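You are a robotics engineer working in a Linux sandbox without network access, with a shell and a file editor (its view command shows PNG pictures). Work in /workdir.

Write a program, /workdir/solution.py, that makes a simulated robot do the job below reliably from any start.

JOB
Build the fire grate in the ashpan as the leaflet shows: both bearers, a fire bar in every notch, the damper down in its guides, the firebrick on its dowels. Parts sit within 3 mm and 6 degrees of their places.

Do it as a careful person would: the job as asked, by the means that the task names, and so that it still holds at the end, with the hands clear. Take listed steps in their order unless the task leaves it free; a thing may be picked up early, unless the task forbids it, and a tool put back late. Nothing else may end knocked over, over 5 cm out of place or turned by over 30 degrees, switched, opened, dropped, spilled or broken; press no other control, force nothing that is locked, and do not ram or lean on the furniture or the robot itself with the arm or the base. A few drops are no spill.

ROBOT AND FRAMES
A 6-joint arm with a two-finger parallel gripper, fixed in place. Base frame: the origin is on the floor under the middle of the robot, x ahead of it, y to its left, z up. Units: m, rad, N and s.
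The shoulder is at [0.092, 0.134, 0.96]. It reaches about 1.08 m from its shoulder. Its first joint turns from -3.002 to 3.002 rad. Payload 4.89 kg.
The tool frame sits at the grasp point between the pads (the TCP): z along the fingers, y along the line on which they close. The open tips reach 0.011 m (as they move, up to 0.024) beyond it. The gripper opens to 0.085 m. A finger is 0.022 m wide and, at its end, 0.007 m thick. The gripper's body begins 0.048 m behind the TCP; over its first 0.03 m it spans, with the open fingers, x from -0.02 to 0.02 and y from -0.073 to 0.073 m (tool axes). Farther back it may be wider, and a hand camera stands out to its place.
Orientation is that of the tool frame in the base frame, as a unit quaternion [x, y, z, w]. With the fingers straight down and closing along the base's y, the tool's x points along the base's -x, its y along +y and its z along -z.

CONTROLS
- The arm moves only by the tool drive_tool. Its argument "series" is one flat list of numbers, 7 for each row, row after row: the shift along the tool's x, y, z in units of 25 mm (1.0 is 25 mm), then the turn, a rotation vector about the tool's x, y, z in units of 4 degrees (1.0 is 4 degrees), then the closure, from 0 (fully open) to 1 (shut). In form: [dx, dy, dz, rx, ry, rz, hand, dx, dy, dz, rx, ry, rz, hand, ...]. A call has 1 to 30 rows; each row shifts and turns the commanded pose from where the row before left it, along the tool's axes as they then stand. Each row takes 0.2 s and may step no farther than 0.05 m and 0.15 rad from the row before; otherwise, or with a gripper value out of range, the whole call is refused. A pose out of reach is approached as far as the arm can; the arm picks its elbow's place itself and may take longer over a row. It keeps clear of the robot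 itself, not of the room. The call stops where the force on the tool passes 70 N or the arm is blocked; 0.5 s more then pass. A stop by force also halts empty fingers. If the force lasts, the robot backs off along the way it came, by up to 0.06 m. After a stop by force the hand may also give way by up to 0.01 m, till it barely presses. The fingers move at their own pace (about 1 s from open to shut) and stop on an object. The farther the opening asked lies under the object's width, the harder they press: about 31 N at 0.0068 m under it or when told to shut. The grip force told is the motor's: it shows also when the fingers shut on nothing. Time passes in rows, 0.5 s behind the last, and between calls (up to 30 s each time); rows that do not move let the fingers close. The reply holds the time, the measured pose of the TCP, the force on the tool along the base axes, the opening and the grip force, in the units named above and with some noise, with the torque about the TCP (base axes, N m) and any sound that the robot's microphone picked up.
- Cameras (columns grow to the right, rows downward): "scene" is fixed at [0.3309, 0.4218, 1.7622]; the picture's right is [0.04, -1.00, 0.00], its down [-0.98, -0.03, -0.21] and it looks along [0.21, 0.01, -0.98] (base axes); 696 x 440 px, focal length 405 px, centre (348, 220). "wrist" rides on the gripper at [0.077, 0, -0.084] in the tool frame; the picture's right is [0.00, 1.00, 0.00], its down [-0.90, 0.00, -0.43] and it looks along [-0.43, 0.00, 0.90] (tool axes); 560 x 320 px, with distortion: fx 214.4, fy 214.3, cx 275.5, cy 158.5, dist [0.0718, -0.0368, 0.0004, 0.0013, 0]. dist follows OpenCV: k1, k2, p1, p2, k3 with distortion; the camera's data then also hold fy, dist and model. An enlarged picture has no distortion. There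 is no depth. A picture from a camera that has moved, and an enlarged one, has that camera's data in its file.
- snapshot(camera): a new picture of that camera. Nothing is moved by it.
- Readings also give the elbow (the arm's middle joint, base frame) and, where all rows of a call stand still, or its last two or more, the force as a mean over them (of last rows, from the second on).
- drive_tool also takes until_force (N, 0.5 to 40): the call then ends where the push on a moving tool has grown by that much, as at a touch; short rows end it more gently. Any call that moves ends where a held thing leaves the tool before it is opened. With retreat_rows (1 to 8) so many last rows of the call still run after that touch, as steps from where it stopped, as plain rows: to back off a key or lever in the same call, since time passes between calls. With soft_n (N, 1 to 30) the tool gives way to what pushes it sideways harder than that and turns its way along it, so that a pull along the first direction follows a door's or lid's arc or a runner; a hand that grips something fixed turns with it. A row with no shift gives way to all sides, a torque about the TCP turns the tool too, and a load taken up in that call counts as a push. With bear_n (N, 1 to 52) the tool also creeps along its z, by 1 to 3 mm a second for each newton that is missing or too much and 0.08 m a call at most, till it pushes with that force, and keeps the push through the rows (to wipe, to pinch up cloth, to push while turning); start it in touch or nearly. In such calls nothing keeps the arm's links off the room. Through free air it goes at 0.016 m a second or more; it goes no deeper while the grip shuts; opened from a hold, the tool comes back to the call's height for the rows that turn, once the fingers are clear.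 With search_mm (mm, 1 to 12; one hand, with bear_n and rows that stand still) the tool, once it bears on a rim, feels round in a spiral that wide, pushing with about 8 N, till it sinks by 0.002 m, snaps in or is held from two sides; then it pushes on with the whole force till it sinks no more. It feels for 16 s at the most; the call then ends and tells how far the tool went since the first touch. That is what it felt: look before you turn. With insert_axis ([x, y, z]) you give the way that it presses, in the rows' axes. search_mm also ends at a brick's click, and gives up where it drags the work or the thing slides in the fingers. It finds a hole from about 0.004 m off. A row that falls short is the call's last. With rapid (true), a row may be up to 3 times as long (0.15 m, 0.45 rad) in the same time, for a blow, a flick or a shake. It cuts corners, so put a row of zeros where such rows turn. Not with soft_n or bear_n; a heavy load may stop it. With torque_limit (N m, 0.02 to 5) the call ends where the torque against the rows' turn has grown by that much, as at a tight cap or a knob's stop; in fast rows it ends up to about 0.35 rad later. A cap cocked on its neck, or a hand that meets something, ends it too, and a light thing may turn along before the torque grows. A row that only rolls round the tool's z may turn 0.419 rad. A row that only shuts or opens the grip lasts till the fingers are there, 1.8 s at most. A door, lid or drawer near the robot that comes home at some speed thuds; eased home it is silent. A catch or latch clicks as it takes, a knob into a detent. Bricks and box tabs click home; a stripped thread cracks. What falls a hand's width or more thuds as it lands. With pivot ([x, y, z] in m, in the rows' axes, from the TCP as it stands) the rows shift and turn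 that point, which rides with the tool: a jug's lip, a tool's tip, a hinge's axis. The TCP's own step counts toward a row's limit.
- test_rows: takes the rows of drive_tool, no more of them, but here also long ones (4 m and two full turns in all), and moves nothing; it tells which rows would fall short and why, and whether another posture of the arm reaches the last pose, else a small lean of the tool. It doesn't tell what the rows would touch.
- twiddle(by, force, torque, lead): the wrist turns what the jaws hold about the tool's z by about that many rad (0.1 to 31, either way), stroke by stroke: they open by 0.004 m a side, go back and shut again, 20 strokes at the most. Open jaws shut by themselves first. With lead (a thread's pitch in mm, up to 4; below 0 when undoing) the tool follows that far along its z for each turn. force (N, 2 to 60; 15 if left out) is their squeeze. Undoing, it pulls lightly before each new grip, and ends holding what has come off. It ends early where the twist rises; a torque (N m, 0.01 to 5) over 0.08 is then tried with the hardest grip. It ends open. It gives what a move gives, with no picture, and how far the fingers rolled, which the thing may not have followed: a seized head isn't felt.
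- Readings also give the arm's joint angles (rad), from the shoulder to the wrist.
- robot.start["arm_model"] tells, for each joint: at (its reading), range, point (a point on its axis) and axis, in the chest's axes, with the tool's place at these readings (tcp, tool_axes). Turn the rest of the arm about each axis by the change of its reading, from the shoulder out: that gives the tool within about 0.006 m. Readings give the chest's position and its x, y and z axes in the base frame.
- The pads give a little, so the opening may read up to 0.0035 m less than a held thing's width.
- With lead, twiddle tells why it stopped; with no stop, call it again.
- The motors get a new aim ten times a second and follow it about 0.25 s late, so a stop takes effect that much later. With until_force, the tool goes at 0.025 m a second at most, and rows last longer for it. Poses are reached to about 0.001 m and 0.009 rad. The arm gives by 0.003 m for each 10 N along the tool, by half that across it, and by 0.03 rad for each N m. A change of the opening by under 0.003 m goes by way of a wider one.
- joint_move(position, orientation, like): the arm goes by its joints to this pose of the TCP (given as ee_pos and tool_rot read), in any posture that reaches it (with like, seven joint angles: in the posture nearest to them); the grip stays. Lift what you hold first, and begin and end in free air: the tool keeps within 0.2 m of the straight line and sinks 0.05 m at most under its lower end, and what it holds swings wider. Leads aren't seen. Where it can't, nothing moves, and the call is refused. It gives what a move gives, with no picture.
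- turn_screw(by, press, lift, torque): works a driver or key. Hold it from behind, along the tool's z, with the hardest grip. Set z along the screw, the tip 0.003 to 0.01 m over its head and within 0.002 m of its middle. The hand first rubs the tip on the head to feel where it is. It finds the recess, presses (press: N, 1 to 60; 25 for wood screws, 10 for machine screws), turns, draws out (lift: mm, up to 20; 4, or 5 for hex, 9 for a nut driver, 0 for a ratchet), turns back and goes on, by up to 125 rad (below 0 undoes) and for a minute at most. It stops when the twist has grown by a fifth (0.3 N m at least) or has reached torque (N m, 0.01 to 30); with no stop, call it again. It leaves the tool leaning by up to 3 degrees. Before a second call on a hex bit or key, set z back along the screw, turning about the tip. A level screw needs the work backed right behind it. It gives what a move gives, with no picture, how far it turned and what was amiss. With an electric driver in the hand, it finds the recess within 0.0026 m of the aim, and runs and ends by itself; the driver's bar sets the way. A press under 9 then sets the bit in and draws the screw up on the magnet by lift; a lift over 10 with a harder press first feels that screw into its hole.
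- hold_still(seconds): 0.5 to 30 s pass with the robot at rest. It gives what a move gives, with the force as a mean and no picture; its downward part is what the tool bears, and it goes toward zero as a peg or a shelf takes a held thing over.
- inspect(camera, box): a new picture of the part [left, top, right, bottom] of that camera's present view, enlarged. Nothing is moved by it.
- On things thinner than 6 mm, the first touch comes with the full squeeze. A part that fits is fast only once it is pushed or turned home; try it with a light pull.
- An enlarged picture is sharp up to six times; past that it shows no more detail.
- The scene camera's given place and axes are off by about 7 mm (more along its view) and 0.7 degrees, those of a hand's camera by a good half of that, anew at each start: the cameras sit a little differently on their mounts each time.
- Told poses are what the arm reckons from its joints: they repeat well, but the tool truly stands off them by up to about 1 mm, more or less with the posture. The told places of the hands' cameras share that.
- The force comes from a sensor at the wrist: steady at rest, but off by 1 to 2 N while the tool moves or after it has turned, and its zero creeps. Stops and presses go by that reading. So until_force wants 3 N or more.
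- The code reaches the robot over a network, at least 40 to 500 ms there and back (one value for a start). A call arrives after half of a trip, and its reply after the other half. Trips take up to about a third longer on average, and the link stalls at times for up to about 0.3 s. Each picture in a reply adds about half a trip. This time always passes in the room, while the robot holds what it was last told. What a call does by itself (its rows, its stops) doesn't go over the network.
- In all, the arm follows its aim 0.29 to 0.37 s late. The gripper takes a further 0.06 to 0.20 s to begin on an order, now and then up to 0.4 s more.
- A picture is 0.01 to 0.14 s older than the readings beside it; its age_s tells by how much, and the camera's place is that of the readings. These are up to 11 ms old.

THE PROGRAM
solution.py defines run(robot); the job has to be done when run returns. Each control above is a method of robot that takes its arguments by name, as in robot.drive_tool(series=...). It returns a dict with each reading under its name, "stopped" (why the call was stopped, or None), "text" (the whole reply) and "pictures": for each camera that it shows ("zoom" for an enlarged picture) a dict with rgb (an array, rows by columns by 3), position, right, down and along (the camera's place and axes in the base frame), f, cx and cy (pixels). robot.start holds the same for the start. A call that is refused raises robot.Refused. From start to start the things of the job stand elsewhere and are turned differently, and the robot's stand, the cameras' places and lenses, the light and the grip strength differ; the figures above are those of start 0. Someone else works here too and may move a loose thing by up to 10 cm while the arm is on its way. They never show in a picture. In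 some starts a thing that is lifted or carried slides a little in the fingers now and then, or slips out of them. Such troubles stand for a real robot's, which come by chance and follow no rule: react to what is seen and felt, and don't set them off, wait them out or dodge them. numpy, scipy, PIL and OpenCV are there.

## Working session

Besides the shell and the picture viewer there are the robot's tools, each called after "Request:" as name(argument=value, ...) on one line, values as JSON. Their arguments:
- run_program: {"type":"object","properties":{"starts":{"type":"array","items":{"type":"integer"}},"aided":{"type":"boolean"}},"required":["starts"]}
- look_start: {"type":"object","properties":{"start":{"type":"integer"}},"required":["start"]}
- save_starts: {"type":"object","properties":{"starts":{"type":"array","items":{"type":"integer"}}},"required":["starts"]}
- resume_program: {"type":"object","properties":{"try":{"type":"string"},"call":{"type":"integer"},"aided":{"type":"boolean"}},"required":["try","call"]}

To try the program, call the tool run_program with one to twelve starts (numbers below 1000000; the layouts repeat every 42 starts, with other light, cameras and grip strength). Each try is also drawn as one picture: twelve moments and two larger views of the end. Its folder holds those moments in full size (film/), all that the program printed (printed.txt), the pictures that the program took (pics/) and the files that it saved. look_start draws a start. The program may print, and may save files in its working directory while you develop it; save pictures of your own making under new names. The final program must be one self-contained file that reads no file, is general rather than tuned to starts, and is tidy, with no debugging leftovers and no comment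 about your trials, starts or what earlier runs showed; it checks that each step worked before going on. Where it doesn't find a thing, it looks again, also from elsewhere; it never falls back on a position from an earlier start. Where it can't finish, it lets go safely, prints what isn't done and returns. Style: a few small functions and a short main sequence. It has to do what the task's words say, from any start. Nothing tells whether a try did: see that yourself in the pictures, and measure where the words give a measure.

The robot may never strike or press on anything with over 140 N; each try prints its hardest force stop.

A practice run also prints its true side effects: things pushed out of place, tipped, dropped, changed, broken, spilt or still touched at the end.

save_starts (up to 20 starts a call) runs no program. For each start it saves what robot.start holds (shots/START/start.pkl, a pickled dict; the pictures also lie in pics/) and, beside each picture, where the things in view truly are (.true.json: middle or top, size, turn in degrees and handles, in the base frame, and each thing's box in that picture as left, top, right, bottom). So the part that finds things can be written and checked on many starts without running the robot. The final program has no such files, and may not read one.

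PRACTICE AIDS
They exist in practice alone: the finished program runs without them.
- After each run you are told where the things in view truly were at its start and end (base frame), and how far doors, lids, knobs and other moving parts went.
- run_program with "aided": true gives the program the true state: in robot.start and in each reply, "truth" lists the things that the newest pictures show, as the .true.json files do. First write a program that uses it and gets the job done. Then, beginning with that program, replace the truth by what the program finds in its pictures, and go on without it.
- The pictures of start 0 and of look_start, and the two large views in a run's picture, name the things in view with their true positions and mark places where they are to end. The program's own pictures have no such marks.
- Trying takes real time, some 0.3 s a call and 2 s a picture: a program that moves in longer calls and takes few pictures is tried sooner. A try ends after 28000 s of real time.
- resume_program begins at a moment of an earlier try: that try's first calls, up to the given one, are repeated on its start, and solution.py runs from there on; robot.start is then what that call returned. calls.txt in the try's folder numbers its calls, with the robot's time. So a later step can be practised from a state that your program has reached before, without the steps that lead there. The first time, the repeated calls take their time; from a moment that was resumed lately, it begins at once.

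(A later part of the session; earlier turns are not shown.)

```bash
cd /workdir && ls && wc -l src/* && cat src/a_geometry.py src/b_vision.py
```

```text
base.py
build.py
dev.py
drops.py
e1.py
ed.py
eng.py
g.pkl
geo0.py
geo1.py
mkresume.py
mont.py
o
pics
runs
shots
showlog.py
slides.py
solution.py
src
start0
stats.py
t.py
t2.py
t_board.py
t_dims.py
t_hand.py
t_plan.py
tools.py
x23.npy
x_drop.py
x_end.py
x_go.py
x_lift.py
x_search.py
  211 src/a_geometry.py
  257 src/b_vision.py
  216 src/c_plan.py
   83 src/d_arm.py
  408 src/e_job.py
   45 src/z_dev.py
 1220 total
"""Builds the fire grate: both bearers, the bars from the middle outward, the damper, the firebrick.

Things are found by fitting the edges of their shapes to the pictures. Each part is picked up, carried
over the pan, lowered by feel and checked in its place; one that lies wrongly is set down and gripped anew.
Lengths are in mm and angles in degrees. Poses are 4x4 matrices in the frame of the board's top: x along it
from the bars to the damper's stand, y toward the leaflet.
"""
from functools import lru_cache

import cv2
import numpy as np
from numpy.linalg import inv, norm
from scipy.spatial import ConvexHull
from scipy.spatial.transform import Rotation

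UP = np.array([0.0, 0.0, 1.0])
RANDOM = np.random.default_rng(0)


class Stuck(Exception):
    """The job cannot go on."""


class Setback(Exception):
    """A step went wrong and has to be begun anew."""


class Dropped(Setback):
    """The part has left the fingers."""


# ---------------------------------------------------------------- poses

def pose(shift=(0, 0, 0), turn=(0, 0, 0)):
    """Poses from origins and rotation vectors."""
    shift, turn = np.broadcast_arrays(shift, turn)
    T = np.tile(np.eye(4), shift.shape[:-1] + (1, 1))
    T[..., :3, :3] = Rotation.from_rotvec(np.radians(turn).reshape(-1, 3)).as_matrix().reshape(turn.shape + (3,))
    T[..., :3, 3] = shift
    return T


def at(x=0, y=0, z=0):
    return pose(shift=np.stack(np.broadcast_arrays(x, y, z), -1))


def turned(x=0, y=0, z=0):
    return pose(turn=np.stack(np.broadcast_arrays(x, y, z), -1))


def frame(x, y, z, origin):
    return pose(origin, turn_of(np.column_stack([x, y, z])))


def turn_of(T):
    return Rotation.from_matrix(T[..., :3, :3]).as_rotvec(degrees=True)


def carry(T, points):
    return points @ T[..., :3, :3].swapaxes(-1, -2) + T[..., None, :3, 3]


def apart(A, B):
    """The distance and the angle between poses."""
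    return norm(A[..., :3, 3] - B[..., :3, 3], axis=-1), norm(turn_of(inv(A) @ B), axis=-1)


def unit(v):
    return v / (norm(v, axis=-1, keepdims=True) + 1e-9)


def grid(*values):
    return [g.ravel() for g in np.meshgrid(*values)]


# ---------------------------------------------------------------- shapes

def prism(outline, axis, low, high):
    """The corners of a convex outline drawn out along an axis."""
    return np.array([np.insert(np.array(p, float), axis, h) for h in (low, high) for p in outline])


def box(x0, x1, y0, y1, z0, z1):
    return prism([(x0, y0), (x1, y0), (x1, y1), (x0, y1)], 2, z0, z1)


def mirrored(solids, *axes):
    for axis in axes:
        solids = solids + [s * (1 - 2 * np.eye(3)[axis]) for s in solids]
    return solids


class Shape:
    """A union of convex prisms, with points along its edges, their tangents and the two faces' normals."""

    def __init__(self, solids, spacing=2.0, bevels=0.0):
        self.solids = solids
        self.planes = [np.unique(ConvexHull(s).equations.round(7), axis=0) for s in solids]
        self.corners = np.vstack(solids)
        self.size = np.ptp(self.corners, axis=0)
        rows = []
        for solid, planes, bevel in zip(solids, self.planes, np.broadcast_to(bevels, len(solids))):
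            n = len(solid) // 2
            for i in range(n):
                for a, b in solid[[[i, (i + 1) % n], [n + i, n + (i + 1) % n], [i, n + i]]]:
                    faces = planes[abs(planes @ np.append((a + b) / 2, 1)) < 1e-3, :3][[0, -1]]
                    count = int(norm(b - a) / spacing)
                    rows += [(a + (b - a) * (k + 0.5) / count, bevel * faces.sum(0), unit(b - a), *faces)
                             for k in range(count)]
        points, inset, tangents, n1, n2 = np.array(rows).transpose(1, 0, 2)
        real = sum(self.contains(points + 0.2 * way) for way in (n1 - n2, n2 - n1, n1 + n2)) % 2 == 0
        self.points, self.tangents, self.normals = (points - inset)[real], tangents[real], (n1[real], n2[real])

    def contains(self, points):
        return np.any([(points @ p[:, :3].T + p[:, 3]).max(-1) < 0 for p in self.planes], axis=0)


class Thing:
    def __init__(self, shape=None, place=None):
        self.shape = shape
        self.pose = at() if place is None else place


class Part(Thing):
    """A loose part. While it isn't known, its pose only tells where to look first."""

    def __init__(self, shape, place=None):
        super().__init__(shape, place)
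        self.name, self.known = NAMES[shape], place is not None


class Seat:
    """A part's place in the pan. snag: the least height over it at which the part can hang; fall: the most
    from which it may be let go."""

    def __init__(self, shape, pan, place, snag, fall):
        self.shape, self.pan, self.place, self.snag, self.fall = shape, pan, place, snag, fall

    @property
    def poses(self):
        return self.pan.pose @ self.place @ turned(z=[0, 180])

    def holds(self, part):
        """Whether the corners of the part's top are where they belong."""
        top = self.shape.corners[self.shape.corners[:, 2] == self.shape.corners[:, 2].max()]
        miss = norm(carry(self.poses, top) - carry(part.pose, top), axis=2).max(1).min()
        return part.known and part.shape is self.shape and miss < 2.8


TOOTH = np.array([(-2.7, 4.5), (2.7, 4.5), (2.7, 12.7), (0.7, 16.5), (-0.7, 16.5), (-2.7, 12.7)])
BEARER = Shape([box(-3, 3, -59, 59, -9.5, 4.5), prism([(-50, -9.5), (-46, -16.5), (46, -16.5), (50, -9.5)], 0, -3, 3)]
               + [prism(TOOTH + (13 * (k - 3.5), 0), 0, -3, 3) for k in range(8)])
BAR = Shape([box(-76, 76, -3.5, 3.5, -5, 14), prism([(-46, -5), (-37, -14), (37, -14), (46, -5)], 1, -3.5, 3.5)],
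            spacing=1.7, bevels=0.15)
DAMPER = Shape([box(-2, 2, -28, 28, -32, 26), box(-4, 4, -12, 12, 19.5, 32)], spacing=1, bevels=(0.05, 0.4))
BRICK = Shape([box(-11, 11, -34, 34, -26, 26)], bevels=0.2)
BRICK_HOLES = np.array([(0, -18, -26), (0, 18, -26)])

PAN_RIM = mirrored([prism([(0, 21.5), (46.5, 21.5), (46.5, 30.5), (44.5, 33.5), (0, 33.5)], 1, 51, 54),
                    prism([(88, 21.5), (53.5, 21.5), (53.5, 30.5), (55.5, 33.5), (88, 33.5)], 1, 51, 54)], 0, 1)
PAN_WALLS = mirrored([box(-88, 88, 51, 54, 0, 21.5), box(-88, -85, 22, 51, 3.5, 33.5), box(85, 88, 0, 51, 0, 33.5)], 1)
PAN_GUIDES = mirrored([box(-96, -93, 22, 32, 0, 33.5), box(-93, -88, 28.6, 32, 0, 31.5)], 1)
PAN_BASE = [box(-88, 85, -51, 51, 0, 3.5), box(-93, -88, -28.6, 28.6, 0, 3.5), box(88.4, 112, -35.8, 35.8, 0, 29.5)]
PAN = Shape(PAN_RIM + PAN_WALLS + PAN_GUIDES + PAN_BASE)

BAR_STANDS = [(-245, y) for y in (40, 0, 80, -40, 120, -80, -120)]
BEARER_STANDS = [(180, 20), (230, 20)]
DAMPER_STAND = (300, 65)
BAR_FORK = mirrored([box(54, 66, 3.8, 9, 8.5, 13.5)], 1) + [box(54, 66, -9, 9, 0, 8.5)]
STANDS = Thing(Shape([s + (*p, 0) for p in BAR_STANDS for s in mirrored(BAR_FORK, 0)]
                     + [s + (*p, 0) for p in BEARER_STANDS for s in mirrored([box(3.3, 9, 30, 42, 0, 10.6)], 0, 1)]
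                     + [s + (*DAMPER_STAND, 0) for s in mirrored([box(2.6, 10, -22, 22, 0, 15.8)], 0)]))
BOARD = Thing(Shape([box(-350, 350, -150, 150, -9, 0)], 5))
BOARD_HEIGHT = 749
LEAFLET = Shape([prism([(-96, -9), (45, 256), (96, -9)], 0, -210, 210)], 5)
NAMES = {BEARER: "grate bearer", BAR: "fire bar", DAMPER: "damper plate", BRICK: "firebrick"}
PLAY = 10


def kit():
    """The parts as they stand in their holders; the brick has none."""
    return [*(Part(BEARER, at(*stand, 16.5)) for stand in BEARER_STANDS),
            *(Part(BAR, at(*stand, 14)) for stand in BAR_STANDS), Part(DAMPER, at(*DAMPER_STAND, 31.5)), Part(BRICK)]


def leaflet_steps(pan):
    return [*(Seat(BEARER, pan, at(x, 0, 31.2), snag=8, fall=2) for x in (-50, 50)),
            *(Seat(BAR, pan, at(0, 13 * notch, 41.6), snag=9, fall=12) for notch in (0, 1, -1, 2, -2, 3, -3)),
            Seat(DAMPER, pan, at(-90.6, 0, 35.3), snag=18, fall=12), Seat(BRICK, pan, at(100.3, 0, 55), snag=3, fall=1)]


def tip_reach(opening):
    """How far the fingertips stand beyond the tool's origin; they swing on links."""
    return np.sqrt(57.15 ** 2 - (opening / 2 - 5.6) ** 2) - 32.75


@lru_cache(None)
def fingers(opening):
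    y, z = opening / 2, tip_reach(opening)
    links = prism([(y, z - 38), (y + 31, z - 42), (68 + y / 8, -72), (60, -95), (0, -95)], 0, -19, 19)
    return Shape(mirrored([box(-11, 11, y, y + 7, z - 38, z), box(-8, 8, y + 7, y + 14, z - 42, z - 4.5), links], 1))


@lru_cache(None)
def hand_points(width):
    """Points on the hand with its camera, both shut on that width and opened from it."""
    body = Shape([box(-39, 39, -39, 39, -290, -100), box(-55, -30, -18, 18, -125, -83),
                  box(60, 102, -16, 16, -120, -81)], 8)
    jaws = [fingers(width), fingers(width + PLAY)]
    return np.vstack([body.points, body.corners] + [j.corners for j in jaws] + [j.points[::7] for j in jaws]
                     + [j.points[j.points[:, 2] > j.points[:, 2].max() - 6] for j in jaws])


# ---------------------------------------------------------------- pictures

FACES = pose(turn=Rotation.create_group("O").as_rotvec(degrees=True))


def depth_map(things, eye, f, centre, size):
    """The depth of the nearest thing at each pixel of a pinhole camera."""
    nearness = np.full(size, 1e-9)
    for thing in things:
        T = inv(eye) @ thing.pose
        for solid, planes in zip(thing.shape.solids, thing.shape.planes):
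            corners = carry(T, solid)
            pixels = f * corners[:, :2] / np.maximum(corners[:, 2:], 1) + centre
            (u0, v0), (u1, v1) = np.clip([pixels.min(0), pixels.max(0) + 2], 0, size[::-1]).astype(int)
            u, v = (np.arange(u0, u1) - centre[0]) / f, (np.arange(v0, v1)[:, None] - centre[1]) / f
            front, back = 1.0, 0.0
            for n, height in zip(planes[:, :3] @ T[:3, :3].T, planes @ inv(T)[:, 3] + 1e-6):
                crossing = -n[0] / height * u - (n[1] * v + n[2]) / height
                front, back = (np.minimum(front, crossing), back) if height > 0 else (front, np.maximum(back, crossing))
            patch = nearness[v0:v1, u0:u1]
            np.maximum(patch, np.where(front > back, front, 0), out=patch)
    return 1 / nearness


def widened(image, radius):
    return cv2.dilate(image, cv2.getStructuringElement(cv2.MORPH_ELLIPSE, (2 * radius + 1,) * 2))


class View:
    """A picture with its camera's told place, which mount corrects."""

    def __init__(self, picture, board, mount, hand=()):
        self.told = frame(picture["right"], picture["down"], picture["along"], 1000 * np.array(picture["position"]))
        self.board, self.mount, self.hand = board, mount, hand
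        self.f, self.centre = picture["f"], np.array([picture["cx"], picture["cy"]]) - 0.5
        self.image = np.log(cv2.GaussianBlur(picture["rgb"].astype(np.float32) + 20, (0, 0), 0.7))
        self.size = self.image.shape[:2]

    @property
    def eye(self):
        return inv(self.board.pose) @ self.told @ self.mount.pose

    def project(self, T, points):
        """The pixels and depths of points of a thing at pose T."""
        seen = carry(inv(self.eye) @ T, points)
        return self.f * seen[..., :2] / np.maximum(seen[..., 2:], 1) + self.centre, seen[..., 2]

    def shows(self, pixels):
        u, v = pixels[..., 0], pixels[..., 1]
        return (u > 3) & (v > 3) & (u < self.size[1] - 4) & (v < self.size[0] - 4)

    def cells(self, pixels):
        return tuple(np.clip(pixels[..., 1 - k] + 0.5, 0, self.size[k] - 1).astype(int) for k in (0, 1))

    def sample(self, pixels):
        return cv2.remap(self.image, pixels.astype(np.float32), None, cv2.INTER_LINEAR, borderMode=cv2.BORDER_REPLICATE)

    def depth(self, things):
        return widened(depth_map([*things, *self.hand], self.eye, self.f, self.centre, self.size), 1)

    def edges(self, thing, depth):
        """The thing's edge points that are in sight, with their pixels and their normals in the picture."""
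        shape, eye = thing.shape, (inv(thing.pose) @ self.eye)[:3, 3]
        pixels, distance = self.project(thing.pose, shape.points)
        facing = np.any([(unit(eye - shape.points) * n).sum(1) > 0.2 for n in shape.normals], axis=0)
        seen = facing & self.shows(pixels) & (distance < depth[self.cells(pixels)] + 1)
        way = unit(self.project(thing.pose, shape.points + shape.tangents)[0] - pixels)
        return shape.points[seen], pixels[seen], way[seen, ::-1] * (1, -1)

    def match(self, pixels, normals, reach):
        """How far along each normal the picture's nearest good edge lies, and how clear it is (0 to 1)."""
        steps = np.arange(-int(2 * reach) - 3, int(2 * reach) + 4)
        line = pixels[:, None] + steps[:, None] * normals[:, None]
        side = (normals[:, ::-1] * (1, -1))[:, None]
        profile = np.mean([self.sample(line + k * side) for k in (-1.5, 0, 1.5)], axis=0)
        light = np.exp(2 * profile)
        slope = norm(light[:, 2:] - light[:, :-2], axis=2)
        before, here, after = slope[:, :-2], slope[:, 1:-1], slope[:, 2:]
        peak = (here >= before) & (here > after)
        offset = peak * (steps[2:-2] + 0.5 * (after - before) / np.maximum(2 * here - before - after, 1e-6))
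        clear = peak * here ** 2 / (here ** 2 + (0.2 * light[:, 2:-2].mean(2)) ** 2)
        best = np.arange(len(pixels)), (clear * np.exp(-0.5 * (offset / reach) ** 2)).argmax(1)
        return offset[best], clear[best]

    def scale(self, T):
        """Pixels to a mm at that place."""
        return self.f / max((inv(self.eye) @ T)[2, 3], 80)


def matches(views, things, others, reach):
    """For each view and thing: its edge points in sight, and the picture's edges within reach of them."""
    for view in views:
        depth = view.depth([*things, *others])
        for thing in things:
            points, pixels, normals = view.edges(thing, depth)
            if len(points):
                offset, clear = view.match(pixels, normals, max(reach * view.scale(thing.pose), 1.3))
                yield view, thing, points, pixels + offset[:, None] * normals, normals, clear


def misfit(found):
    return np.concatenate([((view.project(thing.pose, points)[0] - pixels) * normals).sum(1)
                           for view, thing, points, pixels, normals, _ in found])


def fit(views, things, others, free, reaches=(2, 1, 0.5, 0.3)):
    """Moves the poses in free, {thing: (mm, degrees) of doubt}, till the things' edges meet the pictures'.

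    Returns, for each axis of the first pose, the share that do among the edges that fix it along that axis."""
    starts = [thing.pose for thing in free]
    doubt = np.concatenate([np.broadcast_to(d, 3) for pair in free.values() for d in pair])
    x = np.zeros(len(doubt))

    def errors(x):
        steps = (x * doubt).reshape(-1, 6)
        for thing, start, step in zip(free, starts, pose(steps[:, :3], steps[:, 3:])):
            thing.pose = start @ step
        return misfit(found)

    for reach in reaches:
        found = list(matches(views, things, others, reach))
        if not found:
            return [0.0]
        clear = np.concatenate([m[-1] for m in found])
        error = errors(x)
        slope = np.array([(errors(x + 1e-4 * e) - error) / 1e-4 for e in np.eye(len(x))])
        for _ in range(6):
            weighted = slope * 0.5 * clear / (1 + (error / max(reach, 0.7)) ** 2)
            x = x - np.linalg.solve(weighted @ slope.T + np.eye(len(x)), weighted @ error + x)
            error = errors(x)
    return [np.average((clear > 0.25) & (abs(error) < 1.5), weights=s ** 2 + 1e-9) for s in slope[:3]]


class Evidence:
    """Rates many poses of a shape at once by those edges of a view that the known things don't explain."""
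    WAYS, NEUTRAL = 12, 0.3

    def __init__(self, view, known, place):
        self.view, self.depth, self.scale = view, view.depth(known), view.scale(place)
        smooth = cv2.GaussianBlur(view.image, (0, 0), 0.7)
        du, dv = (cv2.Sobel(smooth, -1, *order, scale=0.25) for order in ((1, 0), (0, 1)))
        slope = np.array([norm(du * np.cos(a) + dv * np.sin(a), axis=2) for a in np.arange(self.WAYS) * np.pi / self.WAYS])
        slope = np.maximum(slope - 1.5 * np.roll(slope, self.WAYS // 2, axis=0), 0).astype(np.float32)
        slope = np.array([np.maximum(s - cv2.GaussianBlur(s, (0, 0), 3), 0) for s in slope])
        explained = np.zeros(slope.shape, np.uint8)
        for thing in known:
            _, pixels, normals = view.edges(thing, self.depth)
            for k in (-1, 0, 1):
                explained[((self.way(normals) + k) % self.WAYS, *view.cells(pixels))] = 1
        explained |= view.depth([thing for thing in known if thing.shape is not LEAFLET]) > self.depth
        cap = np.where([widened(e, 2) for e in explained], self.NEUTRAL, 1)
        self.clear, self.spread = np.minimum(slope ** 2 / (slope ** 2 + 0.035 ** 2), cap).astype(np.float32), {}

    def way(self, normals):
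        return np.rint(np.arctan2(normals[..., 1], normals[..., 0]) * self.WAYS / np.pi).astype(int) % self.WAYS

    def near_edges(self, reach):
        if reach not in self.spread:
            maps, fade = self.clear, np.float32(np.exp(-1 / (reach * self.scale)))
            for _ in range(int(3 * reach * self.scale)):
                maps = np.maximum(maps, [fade * widened(m, 1) for m in maps])
            self.spread[reach] = maps - self.NEUTRAL
        return self.spread[reach]

    def rate(self, shape, poses, reach, count):
        some = np.linspace(0, len(shape.points) - 1, count).astype(int)
        points = shape.points[some]
        eye = np.einsum("nji,nj->ni", poses[:, :3, :3], self.view.eye[:3, 3] - poses[:, :3, 3])
        first, second = (eye @ n[some].T > (points * n[some]).sum(1) for n in shape.normals)
        pixels, distance = self.view.project(poses, points)
        along = self.view.project(poses, points + shape.tangents[some])[0] - pixels
        cells = self.view.cells(pixels)
        weight = ((first ^ second) + 0.5 * (first & second)) * np.hypot(along[..., 0], along[..., 1]) * distance
        seen = self.view.shows(pixels) & (distance < self.depth[cells] + reach + 1)
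        near = self.near_edges(reach)[((self.way(along) + self.WAYS // 2) % self.WAYS, *cells)]
        return (near * weight * seen).mean(1) / self.view.f


def best_of(rate, poses, count):
    score = np.concatenate([rate(poses[i:i + 4000]) for i in range(0, len(poses), 4000)])
    return poses[np.argsort(-score)[:count]]


def climb(rate, poses, shift, turn, rounds=10):
    """Betters each pose by ever smaller random steps; the best comes first."""
    for size in np.geomspace(1, 0.2, rounds):
        steps = RANDOM.normal(0, size, (len(poses), 24, 6)) * (RANDOM.random((len(poses), 24, 6)) < 0.6)
        steps[:, 0] = 0
        tried = poses[:, None] @ pose(steps[..., :3] * shift, steps[..., 3:] * turn)
        score = rate(tried.reshape(-1, 4, 4)).reshape(len(poses), -1)
        poses = tried[np.arange(len(poses)), score.argmax(1)]
    return poses[np.argsort(-score.max(1))]


def find_sheet(view, colour, corners, poses):
    """The pose at which a rectangle has most of a colour (weights of red, green, blue) over its surround."""
    tint = cv2.GaussianBlur(view.image @ np.float32(colour), (0, 0), 1.5)
    share = np.linspace(0.05, 0.95, 12)[:, None, None]
    sides = np.roll(corners, -1, axis=0) - corners

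    def rate(poses, gap):
        inner, outer = (view.project(poses, (corners + share * sides + d * unit(np.roll(sides, -1, axis=0))).reshape(-1, 3))[0]
                        for d in (gap, -gap))
        step = np.tanh(tint[view.cells(inner)] - tint[view.cells(outer)])
        return np.where(view.shows(inner) & view.shows(outer), step, 0.2).mean(1)

    poses = best_of(lambda p: rate(p, 20), poses, 40)
    for gap in (12, 4):
        poses = climb(lambda p: rate(p, gap), poses, (gap, gap, 0), (0, 0, gap / 5))
    return poses[0], rate(poses[:1], 8)[0]


def resting_poses(shape, ground, spot, radius, count):
    """Random poses of a shape lying about a spot: on one of its faces, or leaning."""
    faces = FACES[abs(FACES[:, 2, :3]) @ shape.size < 100]
    lean = RANDOM.normal(0, 1, (count, 3)) * (RANDOM.random((count, 1)) < 0.4) * np.minimum(12 * swing(shape), 25)
    x, y = (spot[:2] + RANDOM.uniform(-radius, radius, (count, 2))).T
    poses = at(x, y) @ turned(z=RANDOM.uniform(0, 360, count)) @ RANDOM.choice(faces, count) @ pose(turn=lean)
    poses[:, 2, 3] = ground.overlap(poses, shape.points[::len(shape.points) // 40])
    return poses[poses[:, 2, 3] < 100]


def poses_near(shape, place, count=3000):
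    return place @ pose(RANDOM.normal(0, 4, (count, 3)), RANDOM.normal(0, 4, (count, 3)) * swing(shape))


def swing(shape):
    """The turn about each of its axes that moves the shape's far corners by a mm."""
    return np.degrees(2 / np.sqrt(norm(shape.size) ** 2 - shape.size ** 2))


def search(shape, evidence, poses):
    """The pose of the shape that the views bear out best, starting from these guesses, and its rating."""
    def rate(reach, count, some=evidence):
        return lambda poses: np.mean([e.rate(shape, poses, reach, count) for e in some], axis=0)

    poses = best_of(rate(5, 50, evidence[:1]), poses, 30000)
    poses = climb(rate(4, 100), best_of(rate(5, 100), poses, 300), 4, 5 * swing(shape))
    poses = climb(rate(2, 200), poses[:40], 2, 2.5 * swing(shape))
    flips = FACES[norm(abs(FACES[:, :3, :3]) @ shape.size - shape.size, axis=1) < 40]
    poses = climb(rate(2, 200), (poses[:4, None] @ flips).reshape(-1, 4, 4), 3, 2.5 * swing(shape))
    poses = climb(rate(1, 400), poses[:12], 0.8, swing(shape))
    return poses[0], rate(1, 400)(poses[:1])[0]


def holes_seen(views, brick):
    """Above 0 where the underside of a brick at that pose shows its two holes, below 0 where it shows none."""
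    score = 0.0
    for view in views:
        facing = unit((inv(brick) @ view.eye)[:3, 3] - BRICK_HOLES.mean(0)) @ -UP
        pixels = view.project(brick, BRICK_HOLES + np.array([(0, 0, 0), (0, 7, 0), (0, -7, 0)])[:, None])[0]
        if facing > 0.15 and view.shows(pixels).all():
            hole, *beside = view.sample(pixels).mean(2)
            score += facing * np.mean(np.min(beside, axis=0) - hole - 0.06)
    return score
```

```bash
cd /workdir && cat src/c_plan.py
```

```text
# ---------------------------------------------------------------- planning

SHOULDER = np.array([60.0, 0.0, 960.0])
STRETCH = 810
HOVER = 16
DOWNWARD = turned(y=180)
CAMERA = frame((0, 1, 0), (-0.9028, 0, -0.4301), (-0.4301, 0, 0.9028), (77, 0, -84))


class Ground:
    """The height of the topmost thing over each mm of the table."""
    ORIGIN, SIZE, FAR = np.array([700, 600]), (1200, 1400), 1e6

    def __init__(self, things, margin=0, lowest=-BOARD.shape.size[2]):
        depth = depth_map(things, at(z=self.FAR) @ turned(x=180), self.FAR, self.ORIGIN, self.SIZE)
        self.height = widened(np.maximum(self.FAR - depth, lowest).astype(np.float32), margin)

    def under(self, points):
        u, v = self.ORIGIN[0] + points[..., 0] + 0.5, self.ORIGIN[1] - points[..., 1] + 0.5
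        return self.height[np.clip(v, 0, self.SIZE[0] - 1).astype(int), np.clip(u, 0, self.SIZE[1] - 1).astype(int)]

    def overlap(self, poses, points):
        """How far each pose has to rise for the points that it carries to be clear."""
        batches = (carry(poses[i:i + 1000], points) for i in range(0, len(poses) + 1, 1000))
        return np.concatenate([(self.under(p) - p[..., 2]).max(1) for p in batches])


def lean_of(tools):
    return np.degrees(np.arccos(np.clip(-tools[..., 2, 2], -1, 1)))


class Reach:
    """Which tool poses the arm can take."""

    def __init__(self, board):
        self.board = board

    @property
    def shoulder(self):
        return carry(inv(self.board.pose), SHOULDER)[0]

    def bearing(self, point):
        way = point - self.shoulder
        return np.degrees(np.arctan2(way[..., 1], way[..., 0]))

    def joints(self, tools):
        """The places of the three wrist joints, from the forearm's end to the hand, and the hand's roll."""
        third = tools[:, :3, 3] - 242 * tools[:, :3, 2]
        radius = norm((third - self.shoulder)[:, :2], axis=1)
        heading = np.radians(self.bearing(third)) - np.arcsin(134 / np.maximum(radius, 135))
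        side = np.stack([-np.sin(heading), np.cos(heading), 0 * heading], -1)
        link = unit(np.cross(tools[:, :3, 2], side))
        roll = np.degrees(np.arccos(np.clip(-(link * tools[:, :3, 0]).sum(1), -1, 1)))
        return np.stack([third - 100 * link - 134 * side, third - 100 * link, third]), roll

    def stretch(self, tools):
        return norm(self.joints(tools)[0][0] - self.shoulder, axis=1)

    def eased(self, tools, limit, headroom=0):
        """The poses, leant outward about the fingertips as far as the arm's length needs, up to a limit."""
        tips = carry(tools, np.array([0, 0, 20.0]))[:, 0]
        axis, result = unit(np.cross(tips - self.shoulder, UP)), tools.copy()
        for angle in np.arange(0.5, limit + 0.1, 0.5):
            far = self.stretch(at(z=headroom) @ result) > STRETCH
            if far.any():
                result[far] = pose(tips[far], angle * axis[far]) @ pose(-tips[far]) @ tools[far]
        return result

    def cost(self, tools, ground, headroom=0):
        """How awkward each pose is; endless where the arm can't take it or its wrist would touch something."""
        joints, roll = self.joints(tools)
        lean, stretch = lean_of(tools), self.stretch(at(z=headroom) @ tools)
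        skin = joints[:, :, None] + np.array([(0, 0, -75), (70, 0, -45), (-70, 0, -45), (0, 70, -45), (0, -70, -45)])
        free = (ground.under(skin) < skin[..., 2]).all((0, 2))
        free &= norm((tools @ CAMERA)[:, :3, 3] - joints[0], axis=1) > 135
        able = free & (stretch <= STRETCH) & (stretch > 250) & (roll < 160) & (lean < 62)
        return np.where(able, lean / 15 + (lean / 40) ** 2 + roll / 120, np.inf)


def pad_contact(shape, axis, held):
    """The area on which the pads hold the shape at these poses in the hand, and that area's middle on it."""
    x, z = grid(np.arange(-10.5, 11), tip_reach(shape.size[axis]) - np.arange(0.5, 37))
    plane = np.delete(np.arange(3), axis)
    cells = np.stack(np.meshgrid(*[np.arange(-150, 150, 0.5) + 0.25] * 2, indexing="ij"), -1)
    pad = carry(inv(held), np.column_stack([x, 0 * x, z]))
    i, j = np.moveaxis(np.clip(2 * pad[..., plane] + 300, 0, 599).astype(int), -1, 0)
    left, right = (shape.contains(np.insert(cells, axis, side * (shape.size[axis] / 2 - 0.2), axis=-1))[i, j]
                   for side in (-1, 1))
    both = (left & right)[..., None]
    return np.sqrt(both.sum((1, 2)) * (left | right).sum(1)), (pad * both).sum(1) / np.maximum(both.sum(1), 1)


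def way_out(tool):
    """Upward, as nearly as the plane of the pads allows, scaled to a rise of 1."""
    way = UP - tool[:3, 1] * tool[2, 1]
    return way / way[2]


class Grips:
    """The ways to grip a shape where it lies, with the fingers closing along one of its axes."""

    def __init__(self, shape, place, axis, side, reach, ground):
        self.width, across = int(shape.size[axis]), side * place[:3, axis]
        down = unit(across * across[2] - UP)
        middle = frame(np.cross(across, down), across, down, place[:3, 3])
        top = carry(inv(middle) @ place, shape.corners)[:, 2].min()
        lean, shift, depth = grid(np.arange(-60, 61, 7.5), [-40, -28, -19.5, *np.arange(-13, 14, 3.25), 19.5, 28, 40],
                                  [*(top + np.array([6, 9, 11, 15, 24])), 4, 12])
        tools = (middle @ at(shift, 0, depth - 11 * abs(np.sin(np.radians(lean)))) @ turned(y=lean)
                 @ at(z=-tip_reach(self.width)))
        picks = reach.eased(tools, 3, 30)
        rise = np.maximum(ground.overlap(picks, hand_points(self.width)) + 1, 0)
        raised = pose(rise[:, None] * way_out(middle))
        picks, held = raised @ picks, inv(raised @ tools) @ place
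        area, contact = pad_contact(shape, axis, held)
        x, _, z = np.moveaxis(carry(held, shape.points[::4]), -1, 0)
        clear = ~((z < -76) | ((z < -43) & (abs(x) < 25))).any(1)
        for height in (0, 10, 25):
            clear &= ground.overlap(pose(height * way_out(middle)) @ picks, hand_points(self.width)) < 0
        cost = reach.cost(picks, ground, 25) + 0.5 * apart(picks, tools)[1] + 0.5 * (rise > 0)
        good = clear & (area > 8) & np.isfinite(cost)
        self.picks, self.held, self.area, self.contact = picks[good], held[good], area[good], contact[good]
        self.cost = cost[good] + 60 / np.sqrt(self.area) + self.sag(place)

    def sag(self, place):
        """How hard the shape's weight twists it in each grip."""
        return 3 * norm(self.contact @ place[:2, :3].T, axis=1) / np.sqrt(self.area)


class Move:
    """Gripping a part with the tool at pick, so that it sits at held in the hand, and taking it to target."""

    def __init__(self, part, cost, pick, width, held, target, seat):
        self.part, self.cost, self.pick, self.width = part, cost, pick, width
        self.held, self.target, self.seat = held, target, seat


class Planner:
    """Chooses how to grip a part and where to take it: to its seat, or to a rest from which it can get there."""

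    def __init__(self, part, others, reach):
        self.part, self.shape, self.reach = part, part.shape, reach
        self.ground, self.crowd = Ground(others, 1), Ground(others, 20)
        self.rests = self.free_rests()

    def free_rests(self):
        """Free places at the board's front. A long part stands on end only so that it would topple along it."""
        shape, faces = self.shape, FACES.copy()
        faces[:, 2, 3] = abs(faces[:, 2, :3]) @ shape.size / 2
        x, yaw = grid([-60, 20, 100, 180, 260], [0, 45])
        rests = ((at(x, -85) @ turned(z=yaw))[:, None] @ faces).reshape(-1, 4, 4)
        safe = (rests[:, 2, 3] < 50) | (abs(rests[:, 0, shape.size.argmin()]) > 0.9)
        rests = rests[safe & (self.crowd.overlap(rests, shape.points) < 0.5)]
        if shape is DAMPER:
            rests = np.concatenate([rests[abs(rests[:, 2, 0]) > 0.9], at(*DAMPER_STAND, 31.5) @ turned(z=[0, 180])])
        return rests

    def grips(self, place):
        return [Grips(self.shape, place, axis, side, self.reach, self.ground) for axis in range(3) for side in (1, -1)
                if self.shape.size[axis] < 75 and abs(place[2, axis]) < 0.8]

    def best_move(self, all_grips, target, seat=None):
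        fall, headroom = (seat.fall, seat.snag + HOVER + 3) if seat else (0.5, HOVER + 3)
        moves = []
        for grips in all_grips:
            tools = target @ inv(grips.held)
            cost = grips.cost + grips.sag(target) + self.reach.cost(tools, self.ground, headroom)
            able = np.flatnonzero(np.isfinite(cost))
            short = np.maximum(self.ground.overlap(tools[able], hand_points(grips.width)) + 1, 0)
            cost[able] += np.where(short <= fall, 0.1 * short, np.inf)
            if np.isfinite(cost).any():
                k = cost.argmin()
                moves.append(Move(self.part, cost[k], grips.picks[k], grips.width, grips.held[k], target, seat))
        return sorted(moves, key=lambda m: m.cost)[:1]

    def set_aside(self, grips):
        """The moves to a rest, the most useful first."""
        moves = [m for rest in self.rests for m in self.best_move(grips, rest)]
        return sorted(moves, key=lambda m: m.cost + 20 * self.moves_left(m.target))

    def plan(self, place, seat, rests_allowed=2):
        """The first of the fewest moves from that place to the seat, or None."""
        grips = self.grips(place)
        direct = [m for target in seat.poses for m in self.best_move(grips, target, seat)]
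        if direct or not rests_allowed:
            return min(direct, key=lambda m: m.cost, default=None)
        moves = self.set_aside(grips)
        return next((m for more in range(rests_allowed) for m in moves[:(16, 6)[more]]
                     if self.plan(m.target, seat, more)), None)

    def shove(self):
        """The start and end of a stroke of the shut fingers that pushes the part toward open ground, or None."""
        place, points, strokes = self.part.pose, carry(self.part.pose, self.shape.points[::2]), []
        yaw = np.degrees(np.arctan2(*place[1::-1, self.shape.size.argmax()]))
        for heading, length, flip in zip(*grid(np.arange(0, 360, 30), [20, 50, 90], [0, 180])):
            way, steps = at(*place[:2, 3]) @ turned(z=yaw + heading), np.arange(0, length + 1, 5)
            x, y, z = carry(inv(way), points).T
            rear = x[abs(y) < 7].min()
            tools = way @ at(rear - 17 + steps) @ turned(z=flip) @ DOWNWARD @ at(z=-tip_reach(1))
            tools = self.reach.eased(tools, 30, 50)
            height = self.ground.overlap(tools, hand_points(1)).max() + 1.5
            tools, path = at(z=height) @ tools, points + steps[:, None, None] * way[:3, 0]
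            snags = (self.ground.under(path) > path[..., 2] + 2.5).mean(1)
            cost = (self.crowd.under(path[-1]).clip(0).mean() + 300 * (snags.max() - snags[0])
                    + norm(path[-1].mean(0) - (0, -85, 0)) / 40 + self.reach.cost(tools, self.ground).max())
            if np.isfinite(cost) and height < z[(abs(y) < 7) & (x < rear + 6)].max() - 1.5:
                strokes.append((cost, tools[[0, -1]]))
        return min(strokes, key=lambda s: s[0])[1] if strokes else None

    def moves_left(self, rest):
        """A rough count: the hand turns a part by a quarter at a time, and only about an axis that it spans."""
        if abs(rest[2, 2]) > 0.9:
            return 1 if rest[2, 2] > 0 else 3
        return 2 if self.shape.size[abs(rest[2, :2]).argmin()] < 75 else 3
```

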